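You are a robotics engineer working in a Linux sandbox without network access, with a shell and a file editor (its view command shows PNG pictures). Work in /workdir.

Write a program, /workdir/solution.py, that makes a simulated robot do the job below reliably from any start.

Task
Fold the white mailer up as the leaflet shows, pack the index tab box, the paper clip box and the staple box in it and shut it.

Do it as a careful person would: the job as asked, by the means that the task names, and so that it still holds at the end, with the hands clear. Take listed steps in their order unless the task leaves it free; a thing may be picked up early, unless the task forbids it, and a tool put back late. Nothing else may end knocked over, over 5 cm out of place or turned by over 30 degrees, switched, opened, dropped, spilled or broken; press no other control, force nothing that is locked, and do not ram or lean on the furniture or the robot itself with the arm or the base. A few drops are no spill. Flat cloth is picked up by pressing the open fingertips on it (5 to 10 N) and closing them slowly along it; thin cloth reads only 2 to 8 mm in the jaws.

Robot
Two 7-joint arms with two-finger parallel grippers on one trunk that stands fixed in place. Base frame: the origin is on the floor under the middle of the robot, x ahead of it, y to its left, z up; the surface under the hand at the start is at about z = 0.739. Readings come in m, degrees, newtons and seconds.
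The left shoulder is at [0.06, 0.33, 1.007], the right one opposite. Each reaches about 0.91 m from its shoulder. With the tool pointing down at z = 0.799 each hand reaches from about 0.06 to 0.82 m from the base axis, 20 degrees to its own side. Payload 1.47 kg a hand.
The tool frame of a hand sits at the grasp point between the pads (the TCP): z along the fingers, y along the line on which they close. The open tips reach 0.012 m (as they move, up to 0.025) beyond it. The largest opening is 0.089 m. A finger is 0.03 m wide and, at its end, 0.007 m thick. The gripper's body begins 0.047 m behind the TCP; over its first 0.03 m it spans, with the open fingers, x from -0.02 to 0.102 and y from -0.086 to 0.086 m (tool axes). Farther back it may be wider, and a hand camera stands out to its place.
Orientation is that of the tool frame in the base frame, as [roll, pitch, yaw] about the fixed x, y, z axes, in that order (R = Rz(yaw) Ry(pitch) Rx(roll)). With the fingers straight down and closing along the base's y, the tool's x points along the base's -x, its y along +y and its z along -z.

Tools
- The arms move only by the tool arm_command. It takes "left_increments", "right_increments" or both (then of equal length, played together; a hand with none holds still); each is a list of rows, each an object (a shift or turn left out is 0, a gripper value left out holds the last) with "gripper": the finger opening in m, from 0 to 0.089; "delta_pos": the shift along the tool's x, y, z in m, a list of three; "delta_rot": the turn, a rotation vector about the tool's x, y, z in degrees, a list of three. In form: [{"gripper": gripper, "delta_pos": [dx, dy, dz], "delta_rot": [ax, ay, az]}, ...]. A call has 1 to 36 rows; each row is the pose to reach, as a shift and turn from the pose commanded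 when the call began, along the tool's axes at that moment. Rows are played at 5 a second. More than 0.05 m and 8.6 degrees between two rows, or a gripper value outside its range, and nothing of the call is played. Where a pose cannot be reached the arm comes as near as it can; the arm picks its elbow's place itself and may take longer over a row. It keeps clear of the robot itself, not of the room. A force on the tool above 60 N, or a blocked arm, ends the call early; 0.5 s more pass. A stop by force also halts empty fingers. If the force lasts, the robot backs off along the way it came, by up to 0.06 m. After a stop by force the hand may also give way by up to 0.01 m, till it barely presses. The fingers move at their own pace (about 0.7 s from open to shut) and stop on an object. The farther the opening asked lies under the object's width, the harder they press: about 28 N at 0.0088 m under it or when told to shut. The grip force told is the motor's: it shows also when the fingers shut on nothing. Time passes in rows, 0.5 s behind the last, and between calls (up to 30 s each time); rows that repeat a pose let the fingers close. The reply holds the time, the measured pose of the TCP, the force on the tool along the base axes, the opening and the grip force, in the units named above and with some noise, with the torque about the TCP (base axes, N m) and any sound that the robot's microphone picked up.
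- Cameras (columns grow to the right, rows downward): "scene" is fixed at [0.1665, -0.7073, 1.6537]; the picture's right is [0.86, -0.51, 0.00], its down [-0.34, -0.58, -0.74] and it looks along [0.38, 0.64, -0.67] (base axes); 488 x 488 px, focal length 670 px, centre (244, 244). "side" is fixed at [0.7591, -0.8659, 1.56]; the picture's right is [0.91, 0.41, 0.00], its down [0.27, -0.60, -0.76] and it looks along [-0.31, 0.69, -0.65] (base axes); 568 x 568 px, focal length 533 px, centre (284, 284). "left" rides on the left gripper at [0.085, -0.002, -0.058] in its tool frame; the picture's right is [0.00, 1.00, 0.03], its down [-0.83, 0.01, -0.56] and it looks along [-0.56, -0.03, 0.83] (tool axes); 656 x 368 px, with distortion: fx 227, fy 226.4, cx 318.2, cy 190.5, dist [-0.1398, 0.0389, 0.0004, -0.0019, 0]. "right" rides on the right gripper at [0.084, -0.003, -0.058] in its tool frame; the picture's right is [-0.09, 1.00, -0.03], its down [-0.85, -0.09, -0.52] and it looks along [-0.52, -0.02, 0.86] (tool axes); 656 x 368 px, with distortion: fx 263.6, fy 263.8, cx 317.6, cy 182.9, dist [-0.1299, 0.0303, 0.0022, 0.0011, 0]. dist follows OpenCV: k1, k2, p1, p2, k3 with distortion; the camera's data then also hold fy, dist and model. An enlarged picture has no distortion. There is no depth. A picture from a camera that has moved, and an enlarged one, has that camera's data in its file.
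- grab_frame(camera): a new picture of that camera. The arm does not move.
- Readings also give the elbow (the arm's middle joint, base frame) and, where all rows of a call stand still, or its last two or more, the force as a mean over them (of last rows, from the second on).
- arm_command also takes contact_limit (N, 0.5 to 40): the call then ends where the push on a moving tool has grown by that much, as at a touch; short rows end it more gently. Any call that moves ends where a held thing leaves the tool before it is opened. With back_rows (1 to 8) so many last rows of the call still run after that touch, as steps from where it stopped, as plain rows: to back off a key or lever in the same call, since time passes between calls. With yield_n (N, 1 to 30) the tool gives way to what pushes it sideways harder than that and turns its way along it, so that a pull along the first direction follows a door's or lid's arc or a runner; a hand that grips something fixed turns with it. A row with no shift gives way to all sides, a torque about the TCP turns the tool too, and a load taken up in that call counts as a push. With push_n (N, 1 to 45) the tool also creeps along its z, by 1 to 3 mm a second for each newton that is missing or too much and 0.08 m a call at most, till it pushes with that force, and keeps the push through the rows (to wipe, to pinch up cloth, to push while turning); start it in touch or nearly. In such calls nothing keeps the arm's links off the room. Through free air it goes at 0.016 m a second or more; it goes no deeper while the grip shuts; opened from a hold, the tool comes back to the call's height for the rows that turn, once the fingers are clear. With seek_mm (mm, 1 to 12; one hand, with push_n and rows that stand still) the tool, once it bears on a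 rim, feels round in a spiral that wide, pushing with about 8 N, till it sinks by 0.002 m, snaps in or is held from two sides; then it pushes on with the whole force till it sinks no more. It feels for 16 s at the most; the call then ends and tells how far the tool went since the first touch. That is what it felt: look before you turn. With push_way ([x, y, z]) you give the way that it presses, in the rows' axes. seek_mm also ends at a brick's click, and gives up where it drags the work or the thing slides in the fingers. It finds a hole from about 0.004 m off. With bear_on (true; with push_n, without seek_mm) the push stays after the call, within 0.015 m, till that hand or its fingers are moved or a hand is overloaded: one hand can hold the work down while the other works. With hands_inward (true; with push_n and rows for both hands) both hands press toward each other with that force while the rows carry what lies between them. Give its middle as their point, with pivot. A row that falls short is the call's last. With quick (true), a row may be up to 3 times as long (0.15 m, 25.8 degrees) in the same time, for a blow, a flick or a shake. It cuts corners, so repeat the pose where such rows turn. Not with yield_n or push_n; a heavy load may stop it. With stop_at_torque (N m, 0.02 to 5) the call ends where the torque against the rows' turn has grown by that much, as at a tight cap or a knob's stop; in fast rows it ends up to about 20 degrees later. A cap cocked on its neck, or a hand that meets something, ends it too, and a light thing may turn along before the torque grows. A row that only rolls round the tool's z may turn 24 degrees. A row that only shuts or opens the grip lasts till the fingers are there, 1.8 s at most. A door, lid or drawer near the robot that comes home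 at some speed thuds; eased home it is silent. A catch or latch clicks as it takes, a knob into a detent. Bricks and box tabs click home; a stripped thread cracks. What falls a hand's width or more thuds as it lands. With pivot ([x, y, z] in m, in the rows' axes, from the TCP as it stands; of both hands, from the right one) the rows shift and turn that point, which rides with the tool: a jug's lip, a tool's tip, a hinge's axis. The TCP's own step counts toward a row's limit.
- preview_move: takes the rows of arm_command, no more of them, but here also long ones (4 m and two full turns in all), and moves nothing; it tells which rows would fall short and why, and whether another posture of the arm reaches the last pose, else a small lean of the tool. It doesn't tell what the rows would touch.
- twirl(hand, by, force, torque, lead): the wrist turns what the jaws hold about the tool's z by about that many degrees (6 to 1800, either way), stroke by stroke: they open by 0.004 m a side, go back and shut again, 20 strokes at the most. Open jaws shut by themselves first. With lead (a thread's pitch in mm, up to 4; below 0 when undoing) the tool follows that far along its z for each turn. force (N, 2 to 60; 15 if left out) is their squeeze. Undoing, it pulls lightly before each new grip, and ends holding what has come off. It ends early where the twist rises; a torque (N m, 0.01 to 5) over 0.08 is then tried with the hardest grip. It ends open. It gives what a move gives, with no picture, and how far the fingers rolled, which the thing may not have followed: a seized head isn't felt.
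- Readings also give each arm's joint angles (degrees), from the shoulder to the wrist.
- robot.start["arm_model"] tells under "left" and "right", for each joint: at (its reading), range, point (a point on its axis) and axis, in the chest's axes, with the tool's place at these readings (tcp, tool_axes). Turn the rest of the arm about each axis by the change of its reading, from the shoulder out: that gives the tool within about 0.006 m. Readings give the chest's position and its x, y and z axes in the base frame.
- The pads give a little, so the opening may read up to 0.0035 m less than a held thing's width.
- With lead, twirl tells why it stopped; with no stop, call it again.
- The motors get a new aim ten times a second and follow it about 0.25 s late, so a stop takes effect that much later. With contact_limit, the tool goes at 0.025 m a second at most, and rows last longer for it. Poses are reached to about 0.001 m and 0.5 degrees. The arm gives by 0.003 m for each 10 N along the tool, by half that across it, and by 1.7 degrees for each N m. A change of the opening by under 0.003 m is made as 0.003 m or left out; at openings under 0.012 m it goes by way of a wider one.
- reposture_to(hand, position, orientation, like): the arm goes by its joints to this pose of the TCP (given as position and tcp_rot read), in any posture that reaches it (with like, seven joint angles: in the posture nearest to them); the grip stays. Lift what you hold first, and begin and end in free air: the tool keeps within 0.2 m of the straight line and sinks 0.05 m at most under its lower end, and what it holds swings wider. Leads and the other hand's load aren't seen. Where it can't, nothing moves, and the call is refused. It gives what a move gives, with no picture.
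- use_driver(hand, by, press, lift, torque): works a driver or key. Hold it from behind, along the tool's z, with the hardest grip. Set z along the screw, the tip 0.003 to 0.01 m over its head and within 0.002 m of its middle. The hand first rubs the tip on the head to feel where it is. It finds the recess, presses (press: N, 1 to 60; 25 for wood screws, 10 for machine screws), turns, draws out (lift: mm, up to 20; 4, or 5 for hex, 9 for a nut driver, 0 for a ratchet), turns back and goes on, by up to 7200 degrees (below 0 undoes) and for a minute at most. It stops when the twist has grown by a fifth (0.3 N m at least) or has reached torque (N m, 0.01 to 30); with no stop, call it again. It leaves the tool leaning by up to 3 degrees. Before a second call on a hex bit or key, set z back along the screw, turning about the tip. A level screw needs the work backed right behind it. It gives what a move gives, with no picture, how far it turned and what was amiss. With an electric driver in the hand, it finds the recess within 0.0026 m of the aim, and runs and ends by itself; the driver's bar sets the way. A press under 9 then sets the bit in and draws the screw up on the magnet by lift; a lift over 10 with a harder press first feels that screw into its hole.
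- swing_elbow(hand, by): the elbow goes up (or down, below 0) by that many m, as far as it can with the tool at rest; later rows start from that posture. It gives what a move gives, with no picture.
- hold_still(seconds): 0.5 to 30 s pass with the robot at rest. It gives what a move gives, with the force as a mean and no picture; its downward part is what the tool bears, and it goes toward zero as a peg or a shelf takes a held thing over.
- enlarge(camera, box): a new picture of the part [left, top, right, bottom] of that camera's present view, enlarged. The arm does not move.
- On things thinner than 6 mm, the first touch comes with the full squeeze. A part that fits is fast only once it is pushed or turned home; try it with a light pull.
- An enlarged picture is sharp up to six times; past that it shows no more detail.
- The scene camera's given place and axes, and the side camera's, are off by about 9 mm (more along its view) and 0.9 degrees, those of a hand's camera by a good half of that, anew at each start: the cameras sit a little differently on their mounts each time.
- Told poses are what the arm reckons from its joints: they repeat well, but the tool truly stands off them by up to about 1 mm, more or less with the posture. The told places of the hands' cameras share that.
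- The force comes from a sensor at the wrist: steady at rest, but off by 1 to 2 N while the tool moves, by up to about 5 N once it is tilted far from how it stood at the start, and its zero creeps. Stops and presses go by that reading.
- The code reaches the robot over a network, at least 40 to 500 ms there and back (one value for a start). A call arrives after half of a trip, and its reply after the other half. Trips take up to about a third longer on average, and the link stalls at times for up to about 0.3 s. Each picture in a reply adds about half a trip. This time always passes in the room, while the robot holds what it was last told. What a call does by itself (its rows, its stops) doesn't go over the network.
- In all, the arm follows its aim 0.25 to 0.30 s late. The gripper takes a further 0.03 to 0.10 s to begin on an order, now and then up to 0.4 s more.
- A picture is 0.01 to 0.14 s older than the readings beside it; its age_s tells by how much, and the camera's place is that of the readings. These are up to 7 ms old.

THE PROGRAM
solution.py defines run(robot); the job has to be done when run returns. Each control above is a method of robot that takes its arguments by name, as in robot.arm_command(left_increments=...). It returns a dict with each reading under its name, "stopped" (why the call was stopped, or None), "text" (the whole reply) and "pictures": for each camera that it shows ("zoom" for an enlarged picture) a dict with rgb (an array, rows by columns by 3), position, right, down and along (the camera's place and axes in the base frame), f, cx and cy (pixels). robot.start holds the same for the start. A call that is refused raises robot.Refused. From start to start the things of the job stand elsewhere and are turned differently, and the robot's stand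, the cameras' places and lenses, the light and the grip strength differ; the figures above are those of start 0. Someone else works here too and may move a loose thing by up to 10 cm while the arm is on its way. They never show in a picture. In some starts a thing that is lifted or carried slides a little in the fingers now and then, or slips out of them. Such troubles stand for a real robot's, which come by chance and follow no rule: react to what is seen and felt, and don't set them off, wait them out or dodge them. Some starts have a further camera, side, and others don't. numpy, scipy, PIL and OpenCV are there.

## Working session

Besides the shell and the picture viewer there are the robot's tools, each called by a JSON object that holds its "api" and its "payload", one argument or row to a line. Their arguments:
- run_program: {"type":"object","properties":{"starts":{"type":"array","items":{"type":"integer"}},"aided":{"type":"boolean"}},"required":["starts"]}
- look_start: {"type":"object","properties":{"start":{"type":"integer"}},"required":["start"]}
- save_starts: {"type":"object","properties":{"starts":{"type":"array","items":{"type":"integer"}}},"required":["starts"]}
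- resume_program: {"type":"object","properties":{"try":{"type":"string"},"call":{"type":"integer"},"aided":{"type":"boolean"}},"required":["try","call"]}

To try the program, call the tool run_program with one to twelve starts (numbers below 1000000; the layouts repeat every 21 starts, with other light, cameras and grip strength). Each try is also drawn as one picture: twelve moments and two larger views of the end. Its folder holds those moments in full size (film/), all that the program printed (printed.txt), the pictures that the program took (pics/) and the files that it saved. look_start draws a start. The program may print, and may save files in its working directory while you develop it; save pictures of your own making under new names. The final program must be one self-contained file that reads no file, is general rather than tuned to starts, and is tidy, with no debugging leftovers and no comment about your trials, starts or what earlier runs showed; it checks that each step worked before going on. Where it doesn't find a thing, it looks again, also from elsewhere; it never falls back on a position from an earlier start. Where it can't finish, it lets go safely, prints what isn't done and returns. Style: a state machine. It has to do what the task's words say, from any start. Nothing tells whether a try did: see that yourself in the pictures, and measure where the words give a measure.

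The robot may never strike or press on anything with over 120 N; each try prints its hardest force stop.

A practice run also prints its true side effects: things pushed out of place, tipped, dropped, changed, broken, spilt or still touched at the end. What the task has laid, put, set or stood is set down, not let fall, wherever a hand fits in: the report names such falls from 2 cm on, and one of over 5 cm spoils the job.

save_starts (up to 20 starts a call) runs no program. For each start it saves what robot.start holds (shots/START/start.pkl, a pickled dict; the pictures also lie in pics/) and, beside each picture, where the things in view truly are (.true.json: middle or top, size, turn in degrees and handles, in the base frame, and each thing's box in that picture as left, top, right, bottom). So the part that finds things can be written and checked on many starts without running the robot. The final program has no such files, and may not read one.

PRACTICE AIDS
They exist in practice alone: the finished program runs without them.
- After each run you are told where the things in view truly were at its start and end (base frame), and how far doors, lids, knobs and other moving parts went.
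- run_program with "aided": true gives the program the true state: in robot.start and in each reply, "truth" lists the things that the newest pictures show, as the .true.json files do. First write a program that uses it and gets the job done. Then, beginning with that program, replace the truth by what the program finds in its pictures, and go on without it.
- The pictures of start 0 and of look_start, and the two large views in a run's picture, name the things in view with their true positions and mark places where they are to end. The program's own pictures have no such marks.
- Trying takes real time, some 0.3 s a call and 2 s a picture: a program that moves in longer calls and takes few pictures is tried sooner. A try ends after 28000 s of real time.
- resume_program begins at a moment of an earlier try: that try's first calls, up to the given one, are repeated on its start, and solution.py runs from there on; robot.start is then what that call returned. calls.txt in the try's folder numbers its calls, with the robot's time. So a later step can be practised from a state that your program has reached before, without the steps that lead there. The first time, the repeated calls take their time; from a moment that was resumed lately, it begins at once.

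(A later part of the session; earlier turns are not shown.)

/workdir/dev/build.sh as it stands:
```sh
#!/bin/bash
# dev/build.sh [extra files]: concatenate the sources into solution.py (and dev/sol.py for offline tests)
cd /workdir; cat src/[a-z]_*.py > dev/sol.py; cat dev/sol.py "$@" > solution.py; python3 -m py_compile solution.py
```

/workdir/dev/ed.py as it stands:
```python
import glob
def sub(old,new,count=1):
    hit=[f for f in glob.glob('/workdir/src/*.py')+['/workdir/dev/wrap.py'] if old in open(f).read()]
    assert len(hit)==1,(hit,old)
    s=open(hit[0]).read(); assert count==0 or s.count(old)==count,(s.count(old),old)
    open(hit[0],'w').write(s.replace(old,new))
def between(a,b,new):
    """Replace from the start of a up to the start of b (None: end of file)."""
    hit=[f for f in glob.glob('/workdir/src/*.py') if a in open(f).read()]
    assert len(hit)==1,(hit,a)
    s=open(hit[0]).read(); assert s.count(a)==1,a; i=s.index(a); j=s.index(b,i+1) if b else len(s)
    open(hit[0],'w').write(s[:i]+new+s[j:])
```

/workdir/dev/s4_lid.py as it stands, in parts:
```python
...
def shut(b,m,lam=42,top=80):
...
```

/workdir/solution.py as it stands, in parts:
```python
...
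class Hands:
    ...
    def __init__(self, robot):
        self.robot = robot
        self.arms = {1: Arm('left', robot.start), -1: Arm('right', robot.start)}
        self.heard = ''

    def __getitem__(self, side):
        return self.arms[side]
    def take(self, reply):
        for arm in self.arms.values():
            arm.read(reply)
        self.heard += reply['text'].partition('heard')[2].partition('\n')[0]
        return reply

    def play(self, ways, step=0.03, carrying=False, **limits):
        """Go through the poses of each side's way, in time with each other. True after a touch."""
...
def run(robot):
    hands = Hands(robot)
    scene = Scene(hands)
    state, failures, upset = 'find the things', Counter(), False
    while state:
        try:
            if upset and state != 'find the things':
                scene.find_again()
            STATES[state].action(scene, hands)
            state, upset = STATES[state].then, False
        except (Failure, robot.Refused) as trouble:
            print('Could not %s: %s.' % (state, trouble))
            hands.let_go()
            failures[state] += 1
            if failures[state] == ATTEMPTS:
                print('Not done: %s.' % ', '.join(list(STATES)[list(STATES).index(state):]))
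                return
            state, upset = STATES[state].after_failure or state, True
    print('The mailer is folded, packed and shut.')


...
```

```bash
cd /workdir && cat src/d_vision.py; grep -n "class SmallBox" -A45 src/c_model.py
```

```text
# ---------------------------------------------------------------- seeing

class View:
    """A picture from a hand's camera, with the poses of both hands at that moment."""

    def __init__(self, picture, errors, hands):
        self.picture, self.errors, self.hands = picture, errors, hands
        rgb = picture['rgb'].astype(np.float32) + 6
        red, green, blue = cv2.split(np.log(cv2.GaussianBlur(rgb, (0, 0), 1.2)))
        self.colour = np.dstack([red - green, blue - green, green])
        self.desk, self.tints = None, {}
        level = cv2.GaussianBlur(rgb.mean(axis=2), (0, 0), 12) + 15
        self.tone = np.dstack([cv2.GaussianBlur(rgb[..., ::2], (0, 0), 0.6) / level[..., None],
                               1.5 * (red - green)])

    def camera(self):
        R = np.column_stack([self.picture[axis] for axis in ('right', 'down', 'along')])
        return self.picture['position'] + R @ self.errors[:3] + self.errors[6:], R @ from_rotvec(self.errors[3:6])

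    def project(self, points):
        eye, R = self.camera()
        local = (points - eye) @ R
        x, y = np.moveaxis(local[..., :2] / np.maximum(local[..., 2:], 1e-3), -1, 0)
        k1, k2, p1, p2, k3 = self.picture.get('dist', np.zeros(5))
        r2 = np.minimum(x * x + y * y, 6)
        k = 1 + r2 * (k1 + r2 * (k2 + r2 * k3))
        x, y = x * k + 2 * p1 * x * y + p2 * (r2 + 2 * x * x), y * k + 2 * p2 * x * y + p1 * (r2 + 2 * y * y)
        return np.stack([self.picture['cx'] + self.picture['f'] * x,
                         self.picture['cy'] + self.picture.get('fy', self.picture['f']) * y], axis=-1) - 0.5

    def shows(self, points):
        """Which points lie in the picture and behind no hand."""
        pixels, eye = self.project(points), self.camera()[0]
        shown = ((pixels > 3) & (pixels < np.array(self.tone.shape[1::-1]) - 4)).all(axis=-1)
        for p, R, g in self.hands:
            start, ray = (eye - p) @ R, (points[shown] - eye) @ R + 1e-12
            clear = np.ones(len(ray), bool)
            for low, high in hand_blocks(g):
                a, b = (low - start) / ray, (high - start) / ray
                clear &= np.maximum(np.minimum(a, b).max(axis=1), 0) > np.minimum(np.maximum(a, b).min(axis=1), 1)
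            shown[shown] = clear
        return shown

    @staticmethod
    def sample(image, pixels):
        return cv2.remap(image, pixels.astype(np.float32), None, cv2.INTER_LINEAR, borderMode=cv2.BORDER_REPLICATE)

    def slope(self, pixels, across):
        return self.sample(self.tone, pixels + 0.9 * across) - self.sample(self.tone, pixels - 0.9 * across)

    def against_desk(self, mailer):
        """The picture's colour less that of the desk round the mailer."""
        if self.desk is None:
            x, y = np.mgrid[0.3:0.85:0.015, -0.36:0.45:0.015].reshape(2, -1)
            points = np.c_[x, y, np.full_like(x, mailer['z'])]
            points = points[self.shows(points) & ~mailer.hides(points, self.camera()[0])]
            colours = self.sample(self.colour, self.project(points)[None]) if len(points) > 30 else self.colour
            self.desk = np.median(colours, axis=(0, 1))
        return self.colour - self.desk

    def tint(self, name, mailer):
        """How much each pixel has of a small box's colour."""
        if name not in self.tints:
            self.tints[name] = self.against_desk(mailer)[..., :2] @ np.float32(BOX_HUES[name])
        return self.tints[name]


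class Tracing:
    """A thing's visible edges, laid over a view."""

    def __init__(self, thing, view, behind=None, **options):
        eye = view.camera()[0]
        seen, ways, near, far = thing.sight(eye, **options)
        seen[seen] = view.shows(near[seen])
        if behind:
            seen[seen] = ~behind.hides(near[seen], eye)
        apart = norm(view.project(near[seen] + ways[seen] * SPACING) - view.project(near[seen]))
        seen[seen] = np.diff(np.cumsum(apart) // 4, prepend=0) > 0
        self.view, self.seen, self.count = view, seen, seen.sum()
        self.points = near[seen]
        self.pixels = view.project(self.points)
        self.across = unit((view.project(self.points + ways[seen] * 1e-4) - self.pixels)[:, ::-1] * (1, -1))
        width = np.sum((view.project(far[seen]) - self.pixels) * self.across, axis=1)
        self.across[width < 0] *= -1
        self.width = abs(width)[:, None]

    def strength(self, pixels):
        """How strongly each edge point shows at its row of pixels. A cut face is a dark band."""
        across = self.across[:, None]
        near = self.view.slope(pixels, across)
        far = self.view.slope(pixels + across * self.width[..., None], across)
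        band = np.maximum(-near[..., 1], 0) + np.maximum(far[..., 1], 0)
        return np.where(self.width > 1, band, norm(near))

    def profile(self, reach):
        offsets = np.arange(-reach, reach + 0.01, 0.25)
        return offsets, self.strength(self.pixels[:, None] + offsets[:, None] * self.across[:, None])


class Silhouette(Tracing):
    """A small box's outline: its colour has to end there."""

    def __init__(self, box, view, behind):
        super().__init__(box, view, behind)
        self.tint = view.tint(box.name, behind)

    def strength(self, pixels):
        across = self.across[:, None]
        inside, outside, *beyond = (self.view.sample(self.tint, pixels + by * across) for by in (-1.2, 1.2, 4, 7, 11))
        edge = 0.4 * norm(self.view.slope(pixels, across)) + np.maximum(inside - outside, 0)
        return edge * np.clip(1.5 - np.max(beyond, axis=0) / 0.14, 0, 1)


def trace(thing, views, **options):
    kind = Silhouette if isinstance(thing, SmallBox) else Tracing
    return [tracing for tracing in (kind(thing, view, **options) for view in views) if tracing.count]


def belief(strength):
    return strength ** 2 / (strength ** 2 + 0.09 ** 2)


def support(thing, views, reach=1, **options):
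    """For each visible edge point, from 0 to 1, how clearly the pictures show it there."""
    return np.concatenate([[]] + [belief(tracing.profile(reach)[1].max(axis=1))
                                  for tracing in trace(thing, views, **options)])


def agreement(thing, views, **options):
    """The share of the visible edges that the pictures confirm; low if few are visible."""
    beliefs = support(thing, views, **options)
    return beliefs.sum() / max(len(beliefs), 20)


def fit(thing, views, doubts, reaches=(6, 3, 1.5), errors=(), **options):
    """Draw a thing's edges onto those in the pictures. doubts: how far off each figure may be."""
    unknowns = [(thing.state, key, doubt) for key, doubt in doubts.items()]
    unknowns += [(each, i, doubt) for each in errors for i, doubt in enumerate([0.005] * 3 + [0.6] * 3 + [0.0012] * 2)]
    moved = np.zeros(len(unknowns))
    for reach in reaches:
        tracings = trace(thing, views, **options)
        if not tracings:
            return

        def positions():
            points = thing.edges()[0]
            return np.concatenate([np.sum(t.view.project(points[t.seen]) * t.across, axis=1) for t in tracings])

        misses, weights = [], []
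        for tracing in tracings:
            offsets, strength = tracing.profile(reach)
            best = np.argmax(strength * (1 - 0.3 * (offsets / max(reach, 4)) ** 2), axis=1)
            misses += list(offsets[best])
            weights += list(belief(strength.max(axis=1)) * (abs(offsets[best]) < reach))
        here, columns = positions(), []
        for holder, key, doubt in unknowns:
            holder[key] += doubt / 1000
            columns.append((positions() - here) * 1000)
            holder[key] -= doubt / 1000
        J, step = np.transpose(columns), np.zeros(len(unknowns))
        for scale in np.linspace(reach, max(reach / 4, 0.5), 8):
            weighted = J.T * (np.array(weights) / (1 + ((misses - J @ step) / scale) ** 2) / (4 * scale) ** 2)
            step = np.linalg.solve(weighted @ J + np.eye(len(step)), weighted @ misses - moved)
        moved += step
        for (holder, key, doubt), by in zip(unknowns, step):
            holder[key] += doubt * by


def search(thing, views, shift, turn, step, **options):
    """The thing, moved to the likeliest of the places on a grid about it."""
    shifts = np.array([(x, y, 0) for x, y in product(np.arange(-shift, shift + 1e-6, step), repeat=2)])
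    radius = np.median(norm(thing.outline() - thing.origin[:2]))
    turns = np.linspace(-turn, turn, 2 * int(np.radians(turn) * radius / step) + 3)
    scores = np.zeros((len(turns), len(shifts)))
    for tracing in trace(thing, views, **options):
        for score, angle in zip(scores, turns):
            points = thing.origin + (tracing.points - thing.origin) @ rot(UP, angle).T
            score += belief(tracing.strength(tracing.view.project(points[:, None] + shifts))).sum(axis=0)
    i, j = np.unravel_index(scores.argmax(), scores.shape)
    return thing.altered(dict(x=thing['x'] + shifts[j, 0], y=thing['y'] + shifts[j, 1], yaw=thing['yaw'] + turns[i]))


class Plan:
    """A level grid over the desk on which pictures are laid out."""

    def __init__(self, z, step):
        self.step = step
        x, y = np.meshgrid(np.arange(0.1, 1.1, step), np.arange(-0.8, 0.8, step))
        self.points = np.dstack([x, y, np.full_like(x, z)])

    def place(self, cell):
        return self.points[0, 0] + np.r_[cell, 0] * self.step

    def cells(self, points):
        return np.round((points[..., :2] - self.points[0, 0, :2]) / self.step).astype(int)

    def read(self, layer, points):
        column, row = np.clip(self.cells(points), 0, np.array(layer.shape[::-1]) - 1).T
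        return layer[row, column]

    def distance_to(self, outlines):
        """For each cell, how far it is from the nearest hull of these sets of points."""
        free = np.ones(self.points.shape[:2], np.uint8)
        for outline in outlines:
            cv2.fillConvexPoly(free, cv2.convexHull(self.cells(outline)), 0)
        return cv2.distanceTransform(free, cv2.DIST_L2, 5) * self.step

    def lay_out(self, view, image):
        return view.sample(image, view.project(self.points)), view.shows(self.points)


def find_blank(views, z):
    """The flat blank, at the place and turn where its outline best parts bright from dark."""
    plan, slopes = Plan(z, 0.006), 0
    for view in views:
        red, shown = plan.lay_out(view, np.log(cv2.blur(view.picture['rgb'][..., 0] + np.float32(20), (3, 3))))
        slope = np.gradient(cv2.GaussianBlur(red, (0, 0), 1.2))[::-1]
        slopes = slopes + shown * np.array(slope) / (np.hypot(*slope) + 0.04)
    points, ways = (np.concatenate([panel.cut[i] for panel in PANELS.values()]) for i in (0, 1))
    found = []
    for yaw in range(0, 360, 3):
        column, row = np.round(points @ rot(UP, yaw).T / plan.step).astype(int).T[:2] + 50
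        score = 0
        for slope, inwards in zip(slopes, rot(UP, yaw + 90) @ ways.T):
            kernel = np.zeros((101, 101), np.float32)
            np.add.at(kernel, (row, column), inwards)
            score = score + cv2.filter2D(slope, -1, kernel, borderType=cv2.BORDER_CONSTANT)
        _, best, _, cell = cv2.minMaxLoc(score)
        found.append((best, *plan.place(cell), yaw))
    return Mailer(*max(found)[1:])


def branch(name):
    """A panel and all that hang on it."""
    return [name] + [leaf for other, panel in PANELS.items() if panel.parent == name for leaf in branch(other)]


def scan_fold(mailer, views, name, span):
    """A panel's fold angle, from the edges of its branch."""
    def score(guess, reach):
        surprise = min(abs(guess[name] - mailer[name]), 70) / 10
        return np.sum(support(guess, views, reach, only=branch(name)) - 0.55) - surprise

    least = -60 if 'ear' in name[0] else -30
    guesses = [mailer.altered({name: angle}) for angle in mailer[name] + np.arange(-span, span + 1, 2)
               if least < angle < 130]
    scores = np.array([score(guess, 2) for guess in guesses])
    peaks = [guesses[i] for i in np.argsort(-scores) if scores[i] == scores[max(i - 4, 0):i + 5].max()][:3]
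    for guess in peaks:
        fit(guess, views, {part: 4 for part in branch(name) if part not in mailer.locked}, (6, 2), only=branch(name))
    return max(peaks, key=lambda guess: score(guess, 1))[name]


def scan_lid(mailer, views, span):
    """The mailer with its closing lid as it is seen: as expected, shut, or ajar with the flap tucked in or loose."""
    def above_tray(guess):
        return sum(np.sum(belief(t.profile(1.5)[1].max(axis=1))[t.points[:, 2] > mailer['z'] + 0.073] - 0.63)
                   for t in trace(guess, views, only=branch('lid')))

    tucked = [(lid, np.interp(lid, (64, 81, 91), (106, 97, 88))) for lid in range(90, 56, -2)]
    loose = product(range(10, 76, 2), (0, *range(34, 78, 6)))
    guesses = []
    for kind in [(mailer['lid'], mailer['tuck'])], [(91, 88)], tucked, loose:
        near = [mailer.altered(dict(lid=lid, tuck=tuck)) for lid, tuck in kind if abs(lid - mailer['lid']) < span]
        if near:
            guesses.append(max(near, key=above_tray))
            fit(guesses[-1], views, dict(x=0.002, y=0.002, yaw=1, lid=3, tuck=3))
    return max(guesses, key=lambda guess: np.sum(support(guess, views) - 0.6))


def find_mailer(known, views, unsure):
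    """The mailer as these views show it, sought ever farther from its last place."""
    folded = [name for name, panel in PANELS.items() if name not in known.locked
              and (name in unsure or abs(known[name]) > 3 or known.state.get(panel.parent, 0) > 3)]
    closing, guesses = branch('lid') if known['tuck'] > 30 else [], []
    steady = [name for name in PANELS if name not in closing]
    for grid in (0, 0, 1), (0.021, 8, 0.003), (0.11, 24, 0.005):
        found = search(known, views, *grid, only=steady) if folded or grid[0] < 0.1 else find_blank(views, known['z'])
        fit(found, views, dict(x=0.003, y=0.003, yaw=2), (6, 6, 3), only=steady)
        for name in folded:
            if name in unsure or agreement(found, views, only=branch(name)) < 0.7:
                if name in steady:
                    found.state[name] = scan_fold(found, views, name, 150 if name in unsure else 20)
                elif name == 'lid':
                    found = scan_lid(found, views, 100 if name in unsure else 9)
        fit(found, views, {'x': 0.003, 'y': 0.003, 'yaw': 2, **dict.fromkeys(folded, 3)})
        guesses.append((agreement(found, views), -grid[0], found))
        if guesses[-1][0] > 0.7:
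            break
    return max(guesses)[2]


def sureness(box, views, mailer):
    """From 0 to 1: the pictures show the box's outline, and its colour within."""
    tracings = [tracing for tracing in trace(box, views, behind=mailer) if tracing.count > 15]
    colours = [np.percentile(t.view.sample(t.tint, (t.pixels - 3 * t.across)[None]), 75) for t in tracings]
    right_size = abs(box['scale'] - 1) < 0.15
    return agreement(box, views, behind=mailer) * min(1, max(colours, default=0) / 0.15) * right_size


def find_box(known, views, mailer):
    """The likeliest place of a small box."""
    plan, spots = Plan(known['z'] + 0.012, 0.005), []
    for view in views:
        laid = np.multiply(*plan.lay_out(view, np.clip(view.tint(known.name, mailer), 0, 0.3)))
        blobs = cv2.GaussianBlur(laid, (0, 0), 2.5) - 1.3 * cv2.GaussianBlur(laid, (0, 0), 9)
        for _ in range(2):
            _, peak, _, cell = cv2.minMaxLoc(blobs)
            cv2.circle(blobs, cell, 12, 0, -1)
            spots.append((peak, plan.place(cell), view))
    guesses = [known.altered({})]
    for peak, (x, y, _), view in sorted(spots, key=lambda spot: -spot[0])[:4]:
        tried = [search(known.altered(dict(x=x, y=y, yaw=yaw, scale=scale)), [view], 0.021, 12, 0.003, behind=mailer)
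                 for yaw, scale in product(range(0, 180, 30), (0.95, 1.04))]
        guesses += sorted(tried, key=lambda box: agreement(box, [view], behind=mailer))[-2:]
    for box in guesses:
        fit(box, views, dict(x=0.005, y=0.005, yaw=6, scale=0.05), behind=mailer)
    return max(guesses, key=lambda box: sureness(box, views, mailer))


def desk_margin(plan, views, mailer, boxes):
    """For each cell, how far it is from the desk's rim and from all that is no part of the job."""
    votes = 0
    for view in views:
        colour, shown = plan.lay_out(view, view.against_desk(mailer))
        even = cv2.morphologyEx(colour[..., 2], cv2.MORPH_GRADIENT, np.ones((3, 3))) < 0.3
        bare = even & (norm(colour[..., :2] * (1.5, 1)) < 0.17) & (abs(colour[..., 2] - 0.15) < 0.8)
        votes = votes + shown * np.where(bare, 1, -1)
    desk = (votes > 0) | (plan.distance_to(thing.outline() for thing in [mailer, *boxes]) < 0.015)
    labels = cv2.connectedComponents(cv2.morphologyEx(desk.astype(np.uint8), cv2.MORPH_OPEN, np.ones((5, 5))))[1]
    desk = binary_fill_holes(labels == plan.read(labels, mailer.origin))
    return cv2.distanceTransform(desk.astype(np.uint8), cv2.DIST_L2, 5) * plan.step
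164:class SmallBox(Thing):
165-    """Its x axis runs along its length."""
166-
167-    def __init__(self, name, x, y, z, yaw):
168-        super().__init__(x, y, z, yaw)
169-        self.name = name
170-        self.state.update(scale=1, height=BOX_SIZES[name][2])
171-
172-    @property
173-    def size(self):
174-        return np.r_[np.array(BOX_SIZES[self.name][:2]) * self['scale'], self['height']]
175-
176-    def edges(self):
177-        """Points along the twelve edges, with direction and the normals of the two faces."""
178-        parts = []
179-        for (way, u, v, count), i, j in product(((X, Y, UP, 14), (Y, X, UP, 9), (UP, X, Y, 3)), SIDES, SIDES):
180-            points = np.outer((np.arange(count) + 0.5) / count - 0.5, way) + (i * u + j * v + UP) / 2
181-            parts.append([self.to_base(points * self.size)]
182-                         + [np.tile(self.axes @ w, (count, 1)) for w in (way, i * u, j * v)])
183-        return [np.concatenate(column) for column in zip(*parts)]
184-
185-    def sight(self, eye):
186-        """Which edge points make up the outline, their direction, and points just outside them."""
187-        points, ways, *normals = self.edges()
188-        first, second = (np.sum((eye - points) * normal, axis=1) > 0 for normal in normals)
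189-        return first ^ second, ways, points, points + sum(normals) * 1e-4
```

```bash
cd /workdir && cat > /tmp/e.py <<'EOF'
from ed import *
sub("""        self.heard = ''

    def __getitem__""","""        self.heard, self.cracked = '', False

    def __getitem__""")
sub("""partition('\\n')[0]
        return reply""","""partition('\\n')[0]
        self.cracked |= 'crack' in self.heard
        return reply""")
sub("""    print('The mailer is folded, packed and shut.')""","""    print('The mailer is folded, packed and shut%s.' % (', but something was heard to crack' if hands.cracked else ''))""")
EOF
dev/py /tmp/e.py; dev/build.sh; awk 'length>120' solution.py; wc -l solution.py; tail -5 solution.py; cp solution.py bak/solution_114.py; cp -r src bak/src_114
```

```text
1939 solution.py
            if failures[state] == ATTEMPTS:
                print('Not done: %s.' % ', '.join(list(STATES)[list(STATES).index(state):]))
                return
            state, upset = STATES[state].after_failure or state, True
    print('The mailer is folded, packed and shut%s.' % (', but something was heard to crack' if hands.cracked else ''))
```

{"api": "run_program", "payload": {
  "starts": [309,310,311,312,313,314,315,316,317,318,319,320]
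}}

```text
start 309: the program ran to its end; ended at 940 s after 629 calls; force stops 0; side effects: none; picture: runs/114_start309/film.png
truly, at the start (base frame, m): white mailer middle [0.524, 0.028, 0.734], turned -107.0 degrees; index tab box middle [0.409, 0.287, 0.74], turned -8.0 degrees; white mailer inside top [0.528, 0.027, 0.735], turned -107.0 degrees; paper clip box middle [0.665, -0.225, 0.74], turned -91.0 degrees; staple box middle [0.515, -0.324, 0.741], turned 157.0 degrees; white mailer right inner wall middle [0.465, -0.16, 0.734], turned to 0.0 degrees (shut 90.0, open 0.0); white mailer right wall top middle [0.476, -0.127, 0.734], turned to 0.0 degrees (shut 90.0, open 0.0); white mailer right back ear middle [0.572, -0.106, 0.734], turned to 0.0 degrees (shut 90.0, open 0.0); white mailer right outer wall middle [0.487, -0.092, 0.734], turned to -0.0 degrees (shut 90.0, open 0.0); white mailer left front ear middle [0.477, 0.162, 0.734], turned to -0.0 degrees (shut 90.0, open 0.0); white mailer front wall middle [0.442, 0.054, 0.734], turned to 0.0 degrees (shut 90.0, open 0.0); white mailer right lid wing middle [0.656, -0.125, 0.734], turned to 0.0 degrees (shut 90.0, open 0.0); white mailer left outer wall middle [0.562, 0.148, 0.734], turned to -0.0 degrees (shut 90.0, open 0.0); white mailer left wall top middle [0.573, 0.182, 0.734], turned to 0.0 degrees (shut 90.0, open 0.0); white mailer right front ear middle [0.409, -0.055, 0.734], turned to -0.0 degrees (shut 90.0, open 0.0); white mailer left inner wall middle [0.584, 0.216, 0.734], turned to 0.0 degrees (shut 90.0, open 0.0)
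truly, at the end (base frame, m): white mailer middle [0.431, 0.003, 0.734], turned 91.0 degrees; index tab box middle [0.43, 0.002, 0.743], turned 1.0 degrees; white mailer inside top [0.427, 0.003, 0.735], turned 91.0 degrees; paper clip box middle [0.426, 0.002, 0.759], turned -180.0 degrees; staple box middle [0.429, 0.002, 0.776], turned 180.0 degrees; white mailer left wall top middle [0.432, -0.087, 0.798], turned to 93.8 degrees (shut 90.0, open 0.0); white mailer right wall top middle [0.43, 0.093, 0.798], turned to 92.4 degrees (shut 90.0, open 0.0); white mailer left front ear middle [0.463, -0.087, 0.765], turned to 89.5 degrees (shut 90.0, open 0.0); white mailer right front ear middle [0.461, 0.094, 0.765], turned to 89.5 degrees (shut 90.0, open 0.0); white mailer left outer wall middle [0.432, -0.09, 0.766], turned to 89.6 degrees (shut 90.0, open 0.0); white mailer right outer wall middle [0.43, 0.097, 0.766], turned to 89.6 degrees (shut 90.0, open 0.0); white mailer left inner wall middle [0.432, -0.083, 0.766], turned to 85.5 degrees (shut 90.0, open 0.0); white mailer left lid wing middle [0.431, -0.079, 0.772], turned to 89.0 degrees (shut 90.0, open 0.0); white mailer right inner wall middle [0.43, 0.089, 0.766], turned to 87.0 degrees (shut 90.0, open 0.0); white mailer right lid wing middle [0.429, 0.085, 0.772], turned to 89.1 degrees (shut 90.0, open 0.0); white mailer left back ear middle [0.403, -0.087, 0.764], turned to 89.5 degrees (shut 90.0, open 0.0)
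truly, parts that move: white mailer right inner wall turns from 90 (shut) to 0 (open) degrees: 0 at the start, 0 to 108.6 on the way, 87 at the end; white mailer right wall top turns from 90 (shut) to 0 (open) degrees: 0 at the start, -0.1 to 99 on the way, 92.4 at the end; white mailer right back ear turns from 90 (shut) to 0 (open) degrees: 0 at the start, -13.5 to 172 on the way, 89.5 at the end; white mailer right outer wall turns from 90 (shut) to 0 (open) degrees: -0 at the start, -0.1 to 90.4 on the way, 89.6 at the end; white mailer left front ear turns from 90 (shut) to 0 (open) degrees: -0 at the start, -14.6 to 172 on the way, 89.5 at the end; white mailer front wall turns from 90 (shut) to 0 (open) degrees: 0 at the start, 0 to 143.6 on the way, 89.2 at the end; white mailer right lid wing turns from 90 (shut) to 0 (open) degrees: 0 at the start, -1.1 to 98.1 on the way, 89.1 at the end; white mailer left outer wall turns from 90 (shut) to 0 (open) degrees: -0 at the start, -0.1 to 90.5 on the way, 89.6 at the end
Could not lift the back wall: it has slipped off the finger.
The mailer is folded, packed and shut.

start 310: the program ran to its end; ended at 797 s after 576 calls; force stops 0; side effects: none; picture: runs/114_start310/film.png
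truly, at the start (base frame, m): white mailer middle [0.547, 0.064, 0.747], turned 75.0 degrees; index tab box middle [0.861, -0.062, 0.754], turned -39.0 degrees; white mailer inside top [0.543, 0.065, 0.749], turned 75.0 degrees; paper clip box middle [0.587, 0.354, 0.754], turned 56.0 degrees; staple box middle [0.793, -0.363, 0.754], turned -168.0 degrees; white mailer left inner wall middle [0.495, -0.126, 0.747], turned to 0.0 degrees (shut 90.0, open 0.0); white mailer left wall top middle [0.504, -0.092, 0.747], turned to 0.0 degrees (shut 90.0, open 0.0); white mailer left outer wall middle [0.514, -0.058, 0.747], turned to -0.0 degrees (shut 90.0, open 0.0); white mailer left back ear middle [0.435, -0.023, 0.747], turned to 0.0 degrees (shut 90.0, open 0.0); white mailer right lid wing middle [0.409, 0.211, 0.747], turned to 0.0 degrees (shut 90.0, open 0.0); white mailer right back ear middle [0.495, 0.196, 0.747], turned to 0.0 degrees (shut 90.0, open 0.0); white mailer lid middle [0.381, 0.109, 0.747], turned to -0.0 degrees (shut 90.0, open 0.0); white mailer left lid wing middle [0.353, 0.007, 0.747], turned to 0.0 degrees (shut 90.0, open 0.0); white mailer left front ear middle [0.599, -0.068, 0.747], turned to -0.0 degrees (shut 90.0, open 0.0); white mailer back wall middle [0.463, 0.087, 0.747], turned to -0.0 degrees (shut 90.0, open 0.0); white mailer tuck flap middle [0.303, 0.131, 0.747], turned to -0.0 degrees (shut 90.0, open 0.0)
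truly, at the end (base frame, m): white mailer middle [0.435, -0.002, 0.747], turned 89.0 degrees; index tab box middle [0.433, -0.001, 0.757], turned -1.0 degrees; white mailer inside top [0.431, -0.002, 0.749], turned 89.0 degrees; paper clip box middle [0.431, -0.002, 0.774], turned -2.0 degrees; staple box middle [0.432, -0.002, 0.791], turned 178.0 degrees; white mailer left wall top middle [0.434, -0.092, 0.812], turned to 94.5 degrees (shut 90.0, open 0.0); white mailer right wall top middle [0.437, 0.088, 0.812], turned to 92.8 degrees (shut 90.0, open 0.0); white mailer left front ear middle [0.465, -0.093, 0.779], turned to 89.5 degrees (shut 90.0, open 0.0); white mailer right front ear middle [0.467, 0.088, 0.779], turned to 89.5 degrees (shut 90.0, open 0.0); white mailer left outer wall middle [0.434, -0.096, 0.78], turned to 89.6 degrees (shut 90.0, open 0.0); white mailer right outer wall middle [0.437, 0.091, 0.78], turned to 89.6 degrees (shut 90.0, open 0.0); white mailer left inner wall middle [0.434, -0.089, 0.78], turned to 85.8 degrees (shut 90.0, open 0.0); white mailer left lid wing middle [0.433, -0.085, 0.786], turned to 88.1 degrees (shut 90.0, open 0.0); white mailer right inner wall middle [0.437, 0.084, 0.78], turned to 86.6 degrees (shut 90.0, open 0.0); white mailer right lid wing middle [0.435, 0.08, 0.786], turned to 89.1 degrees (shut 90.0, open 0.0); white mailer left back ear middle [0.405, -0.092, 0.778], turned to 89.5 degrees (shut 90.0, open 0.0)
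truly, parts that move: white mailer left inner wall turns from 90 (shut) to 0 (open) degrees: 0 at the start, 0 to 107.8 on the way, 85.8 at the end; white mailer left wall top turns from 90 (shut) to 0 (open) degrees: 0 at the start, 0 to 98.8 on the way, 94.5 at the end; white mailer left outer wall turns from 90 (shut) to 0 (open) degrees: -0 at the start, -0.1 to 90.4 on the way, 89.6 at the end; white mailer left back ear turns from 90 (shut) to 0 (open) degrees: 0 at the start, -17.8 to 169.7 on the way, 89.5 at the end; white mailer right lid wing turns from 90 (shut) to 0 (open) degrees: 0 at the start, 0 to 98.3 on the way, 89.1 at the end; white mailer right back ear turns from 90 (shut) to 0 (open) degrees: 0 at the start, -17.8 to 156.4 on the way, 89.5 at the end; white mailer lid turns from 90 (shut) to 0 (open) degrees: -0 at the start, -8.9 to 91.4 on the way, 91.4 at the end; white mailer left lid wing turns from 90 (shut) to 0 (open) degrees: 0 at the start, -0.1 to 96.8 on the way, 88.1 at the end
The mailer is folded, packed and shut.

start 311: the program ran to its end; ended at 1134 s after 593 calls; force stops 0; side effects: none; picture: runs/114_start311/film.png
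truly, at the start (base frame, m): white mailer middle [0.504, -0.1, 0.74], turned 166.0 degrees; index tab box middle [0.686, -0.351, 0.747], turned -90.0 degrees; white mailer inside top [0.503, -0.104, 0.741], turned 166.0 degrees; paper clip box middle [0.576, 0.343, 0.747], turned -55.0 degrees; staple box middle [0.801, -0.145, 0.746], turned 131.0 degrees; white mailer left lid wing middle [0.567, -0.292, 0.74], turned to 0.0 degrees (shut 90.0, open 0.0); white mailer lid middle [0.464, -0.267, 0.74], turned to -0.0 degrees (shut 90.0, open 0.0); white mailer left back ear middle [0.595, -0.21, 0.74], turned to 0.0 degrees (shut 90.0, open 0.0); white mailer back wall middle [0.484, -0.185, 0.74], turned to -0.0 degrees (shut 90.0, open 0.0); white mailer tuck flap middle [0.445, -0.346, 0.74], turned to -0.0 degrees (shut 90.0, open 0.0); white mailer right front ear middle [0.414, 0.009, 0.74], turned to -0.0 degrees (shut 90.0, open 0.0); white mailer left outer wall middle [0.627, -0.13, 0.74], turned to -0.0 degrees (shut 90.0, open 0.0); white mailer front wall middle [0.525, -0.017, 0.74], turned to 0.0 degrees (shut 90.0, open 0.0); white mailer right lid wing middle [0.361, -0.242, 0.74], turned to 0.0 degrees (shut 90.0, open 0.0); white mailer left wall top middle [0.662, -0.139, 0.74], turned to 0.0 degrees (shut 90.0, open 0.0); white mailer right back ear middle [0.374, -0.156, 0.74], turned to 0.0 degrees (shut 90.0, open 0.0)
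truly, at the end (base frame, m): white mailer middle [0.592, 0.023, 0.74], turned 110.0 degrees; index tab box middle [0.502, -0.121, 0.747], turned 151.0 degrees; white mailer inside top [0.589, 0.021, 0.741], turned 110.0 degrees; paper clip box middle [0.576, 0.343, 0.747], turned -55.0 degrees; staple box middle [0.68, -0.5, 0.746], turned 102.0 degrees; white mailer right lid wing middle [0.501, 0.102, 0.857], turned to 1.2 degrees (shut 90.0, open 0.0); white mailer right wall top middle [0.561, 0.107, 0.805], turned to 93.8 degrees (shut 90.0, open 0.0); white mailer left lid wing middle [0.572, -0.097, 0.857], turned to -1.2 degrees (shut 90.0, open 0.0); white mailer right outer wall middle [0.56, 0.11, 0.773], turned to 89.6 degrees (shut 90.0, open 0.0); white mailer right front ear middle [0.591, 0.118, 0.772], turned to 89.5 degrees (shut 90.0, open 0.0); white mailer right inner wall middle [0.563, 0.104, 0.773], turned to 85.6 degrees (shut 90.0, open 0.0); white mailer right back ear middle [0.532, 0.097, 0.772], turned to 89.5 degrees (shut 90.0, open 0.0); white mailer left front ear middle [0.652, -0.05, 0.772], turned to 92.8 degrees (shut 90.0, open 0.0); white mailer left inner wall middle [0.658, -0.157, 0.762], turned to 30.4 degrees (shut 90.0, open 0.0); white mailer tuck flap middle [0.531, 0.0, 0.938], turned to -1.4 degrees (shut 90.0, open 0.0); white mailer left back ear middle [0.593, -0.072, 0.772], turned to 92.2 degrees (shut 90.0, open 0.0)
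truly, parts that move: white mailer left lid wing turns from 90 (shut) to 0 (open) degrees: 0 at the start, -6.8 to 4.4 on the way, -1.2 at the end; white mailer lid turns from 90 (shut) to 0 (open) degrees: -0 at the start, -9.4 to 23.5 on the way, -1.3 at the end; white mailer left back ear turns from 90 (shut) to 0 (open) degrees: 0 at the start, -20.7 to 170.1 on the way, 92.2 at the end; white mailer back wall turns from 90 (shut) to 0 (open) degrees: -0 at the start, -0 to 145.3 on the way, 88 at the end; white mailer tuck flap turns from 90 (shut) to 0 (open) degrees: -0 at the start, -1.9 to -0 on the way, -1.4 at the end; white mailer right front ear turns from 90 (shut) to 0 (open) degrees: -0 at the start, -18.1 to 172 on the way, 89.5 at the end; white mailer left outer wall turns from 90 (shut) to 0 (open) degrees: -0 at the start, -0.1 to 3.6 on the way, 3.6 at the end; white mailer front wall turns from 90 (shut) to 0 (open) degrees: 0 at the start, 0 to 144.7 on the way, 88.3 at the end
Could not fold the first ears: the panel ('back ear', -1) stands at 0 degrees.
Could not lock the first side: the rising side has caught on something.
Could not lock the other side: the panel ('outer', -1) stands at -8 degrees.
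Could not lock the other side: the panel ('outer', -1) stands at 0 degrees.
Could not lock the other side: the panel ('outer', -1) stands at 0 degrees.
Could not lock the other side: the panel ('outer', -1) stands at 0 degrees.
Could not lock the other side: the panel ('outer', -1) stands at 0 degrees.
Could not lock the other side: the panel ('outer', -1) stands at 4 degrees.
Not done: lock the other side, place the tray, pack the index tab box, pack the paper clip box, pack the staple box, fold the wings, fold the tuck flap, tuck the flap in, press the lid home.

start 312: the program ran to its end; ended at 802 s after 564 calls; force stops 0; side effects: none; picture: runs/114_start312/film.png
truly, at the start (base frame, m): white mailer middle [0.523, 0.182, 0.747], turned -171.0 degrees; index tab box middle [0.872, 0.098, 0.753], turned -167.0 degrees; white mailer inside top [0.524, 0.178, 0.749], turned -171.0 degrees; paper clip box middle [0.6, 0.485, 0.753], turned 138.0 degrees; staple box middle [0.596, -0.186, 0.754], turned 119.0 degrees; white mailer right lid wing middle [0.444, -0.004, 0.747], turned to 0.0 degrees (shut 90.0, open 0.0); white mailer right front ear middle [0.398, 0.249, 0.747], turned to -0.0 degrees (shut 90.0, open 0.0); white mailer right outer wall middle [0.399, 0.163, 0.747], turned to -0.0 degrees (shut 90.0, open 0.0); white mailer right wall top middle [0.363, 0.158, 0.747], turned to 0.0 degrees (shut 90.0, open 0.0); white mailer right back ear middle [0.423, 0.081, 0.747], turned to 0.0 degrees (shut 90.0, open 0.0); white mailer right inner wall middle [0.328, 0.152, 0.747], turned to 0.0 degrees (shut 90.0, open 0.0); white mailer front wall middle [0.51, 0.267, 0.747], turned to 0.0 degrees (shut 90.0, open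 0.0); white mailer tuck flap middle [0.561, -0.068, 0.747], turned to -0.0 degrees (shut 90.0, open 0.0); white mailer lid middle [0.549, 0.012, 0.747], turned to -0.0 degrees (shut 90.0, open 0.0); white mailer back wall middle [0.536, 0.096, 0.747], turned to -0.0 degrees (shut 90.0, open 0.0); white mailer left front ear middle [0.623, 0.283, 0.747], turned to -0.0 degrees (shut 90.0, open 0.0)
truly, at the end (base frame, m): white mailer middle [0.437, -0.003, 0.747], turned 88.0 degrees; index tab box middle [0.434, -0.003, 0.756], turned 178.0 degrees; white mailer inside top [0.433, -0.003, 0.749], turned 88.0 degrees; paper clip box middle [0.435, -0.004, 0.772], turned 179.0 degrees; staple box middle [0.435, -0.002, 0.788], turned 179.0 degrees; white mailer left wall top middle [0.435, -0.093, 0.812], turned to 94.6 degrees (shut 90.0, open 0.0); white mailer right wall top middle [0.44, 0.087, 0.812], turned to 93.4 degrees (shut 90.0, open 0.0); white mailer left front ear middle [0.465, -0.094, 0.779], turned to 89.5 degrees (shut 90.0, open 0.0); white mailer right front ear middle [0.47, 0.086, 0.779], turned to 89.5 degrees (shut 90.0, open 0.0); white mailer left outer wall middle [0.434, -0.097, 0.78], turned to 89.6 degrees (shut 90.0, open 0.0); white mailer right outer wall middle [0.44, 0.09, 0.78], turned to 89.6 degrees (shut 90.0, open 0.0); white mailer left inner wall middle [0.435, -0.09, 0.78], turned to 84.9 degrees (shut 90.0, open 0.0); white mailer left lid wing middle [0.433, -0.086, 0.786], turned to 88.9 degrees (shut 90.0, open 0.0); white mailer right inner wall middle [0.439, 0.083, 0.78], turned to 86.0 degrees (shut 90.0, open 0.0); white mailer right lid wing middle [0.438, 0.079, 0.786], turned to 89.1 degrees (shut 90.0, open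 0.0); white mailer left back ear middle [0.405, -0.092, 0.778], turned to 89.5 degrees (shut 90.0, open 0.0)
truly, parts that move: white mailer right lid wing turns from 90 (shut) to 0 (open) degrees: 0 at the start, -0.8 to 96.9 on the way, 89.1 at the end; white mailer right front ear turns from 90 (shut) to 0 (open) degrees: -0 at the start, -19 to 172 on the way, 89.5 at the end; white mailer right outer wall turns from 90 (shut) to 0 (open) degrees: -0 at the start, -0.1 to 90.4 on the way, 89.6 at the end; white mailer right wall top turns from 90 (shut) to 0 (open) degrees: 0 at the start, 0 to 99.3 on the way, 93.4 at the end; white mailer right back ear turns from 90 (shut) to 0 (open) degrees: 0 at the start, -17.6 to 172 on the way, 89.5 at the end; white mailer right inner wall turns from 90 (shut) to 0 (open) degrees: 0 at the start, 0 to 108.7 on the way, 86 at the end; white mailer front wall turns from 90 (shut) to 0 (open) degrees: 0 at the start, 0 to 145 on the way, 89.2 at the end; white mailer tuck flap turns from 90 (shut) to 0 (open) degrees: -0 at the start, -2.1 to 110.2 on the way, 88.2 at the end
The mailer is folded, packed and shut.

start 313: the program ran to its end; ended at 991 s after 616 calls; force stops 0; side effects: none; picture: runs/114_start313/film.png
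truly, at the start (base frame, m): white mailer middle [0.518, -0.089, 0.75], turned -105.0 degrees; index tab box middle [0.602, -0.426, 0.757], turned -107.0 degrees; white mailer inside top [0.522, -0.09, 0.752], turned -105.0 degrees; paper clip box middle [0.849, -0.23, 0.757], turned 19.0 degrees; staple box middle [0.559, 0.209, 0.757], turned 7.0 degrees; white mailer right front ear middle [0.406, -0.176, 0.75], turned to -0.0 degrees (shut 90.0, open 0.0); white mailer right wall top middle [0.475, -0.245, 0.75], turned to 0.0 degrees (shut 90.0, open 0.0); white mailer right inner wall middle [0.466, -0.279, 0.75], turned to 0.0 degrees (shut 90.0, open 0.0); white mailer right outer wall middle [0.485, -0.21, 0.75], turned to -0.0 degrees (shut 90.0, open 0.0); white mailer front wall middle [0.435, -0.066, 0.75], turned to 0.0 degrees (shut 90.0, open 0.0); white mailer right back ear middle [0.57, -0.221, 0.75], turned to 0.0 degrees (shut 90.0, open 0.0); white mailer left front ear middle [0.466, 0.043, 0.75], turned to -0.0 degrees (shut 90.0, open 0.0); white mailer back wall middle [0.602, -0.111, 0.75], turned to -0.0 degrees (shut 90.0, open 0.0); white mailer left wall top middle [0.56, 0.067, 0.75], turned to 0.0 degrees (shut 90.0, open 0.0); white mailer left outer wall middle [0.551, 0.033, 0.75], turned to -0.0 degrees (shut 90.0, open 0.0); white mailer left inner wall middle [0.57, 0.101, 0.75], turned to 0.0 degrees (shut 90.0, open 0.0)
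truly, at the end (base frame, m): white mailer middle [0.441, -0.002, 0.75], turned 91.0 degrees; index tab box middle [0.44, -0.001, 0.76], turned 180.0 degrees; white mailer inside top [0.437, -0.002, 0.752], turned 91.0 degrees; paper clip box middle [0.437, -0.002, 0.777], turned 0.0 degrees; staple box middle [0.438, -0.003, 0.793], turned 0.0 degrees; white mailer right wall top middle [0.44, 0.088, 0.815], turned to 92.5 degrees (shut 90.0, open 0.0); white mailer left wall top middle [0.442, -0.092, 0.815], turned to 94.8 degrees (shut 90.0, open 0.0); white mailer right front ear middle [0.471, 0.088, 0.782], turned to 89.5 degrees (shut 90.0, open 0.0); white mailer left front ear middle [0.473, -0.092, 0.782], turned to 89.5 degrees (shut 90.0, open 0.0); white mailer right outer wall middle [0.44, 0.091, 0.783], turned to 89.6 degrees (shut 90.0, open 0.0); white mailer left outer wall middle [0.442, -0.096, 0.783], turned to 89.6 degrees (shut 90.0, open 0.0); white mailer right inner wall middle [0.44, 0.084, 0.783], turned to 86.9 degrees (shut 90.0, open 0.0); white mailer right lid wing middle [0.439, 0.08, 0.789], turned to 89.1 degrees (shut 90.0, open 0.0); white mailer left inner wall middle [0.442, -0.089, 0.783], turned to 85.3 degrees (shut 90.0, open 0.0); white mailer left lid wing middle [0.441, -0.085, 0.789], turned to 88.3 degrees (shut 90.0, open 0.0); white mailer left back ear middle [0.413, -0.093, 0.781], turned to 89.5 degrees (shut 90.0, open 0.0)
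truly, parts that move: white mailer right front ear turns from 90 (shut) to 0 (open) degrees: -0 at the start, -18.6 to 172 on the way, 89.5 at the end; white mailer right wall top turns from 90 (shut) to 0 (open) degrees: 0 at the start, 0 to 97.6 on the way, 92.5 at the end; white mailer right inner wall turns from 90 (shut) to 0 (open) degrees: 0 at the start, 0 to 109.5 on the way, 86.9 at the end; white mailer right outer wall turns from 90 (shut) to 0 (open) degrees: -0 at the start, -0.1 to 90.4 on the way, 89.6 at the end; white mailer front wall turns from 90 (shut) to 0 (open) degrees: 0 at the start, -0.1 to 144.8 on the way, 89.2 at the end; white mailer right back ear turns from 90 (shut) to 0 (open) degrees: 0 at the start, -22 to 172 on the way, 89.5 at the end; white mailer left front ear turns from 90 (shut) to 0 (open) degrees: -0 at the start, -18.6 to 172 on the way, 89.5 at the end; white mailer back wall turns from 90 (shut) to 0 (open) degrees: -0 at the start, -0 to 145.7 on the way, 91.2 at the end
The mailer is folded, packed and shut.

start 314: the program ran to its end; ended at 817 s after 563 calls; force stops 0; side effects: none; picture: runs/114_start314/film.png
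truly, at the start (base frame, m): white mailer middle [0.521, -0.136, 0.736], turned -18.0 degrees; index tab box middle [0.574, 0.359, 0.743], turned -19.0 degrees; white mailer inside top [0.522, -0.133, 0.737], turned -18.0 degrees; paper clip box middle [0.725, -0.318, 0.743], turned 169.0 degrees; staple box middle [0.437, -0.296, 0.742], turned -51.0 degrees; white mailer front wall middle [0.494, -0.218, 0.736], turned to 0.0 degrees (shut 90.0, open 0.0); white mailer left lid wing middle [0.473, 0.059, 0.736], turned to 0.0 degrees (shut 90.0, open 0.0); white mailer left front ear middle [0.386, -0.182, 0.736], turned to -0.0 degrees (shut 90.0, open 0.0); white mailer left back ear middle [0.439, -0.02, 0.736], turned to 0.0 degrees (shut 90.0, open 0.0); white mailer right front ear middle [0.603, -0.252, 0.736], turned to -0.0 degrees (shut 90.0, open 0.0); white mailer left inner wall middle [0.333, -0.076, 0.736], turned to 0.0 degrees (shut 90.0, open 0.0); white mailer left wall top middle [0.367, -0.087, 0.736], turned to 0.0 degrees (shut 90.0, open 0.0); white mailer left outer wall middle [0.401, -0.098, 0.736], turned to -0.0 degrees (shut 90.0, open 0.0); white mailer lid middle [0.573, 0.027, 0.736], turned to -0.0 degrees (shut 90.0, open 0.0); white mailer tuck flap middle [0.598, 0.104, 0.736], turned to -0.0 degrees (shut 90.0, open 0.0); white mailer back wall middle [0.547, -0.054, 0.736], turned to -0.0 degrees (shut 90.0, open 0.0)
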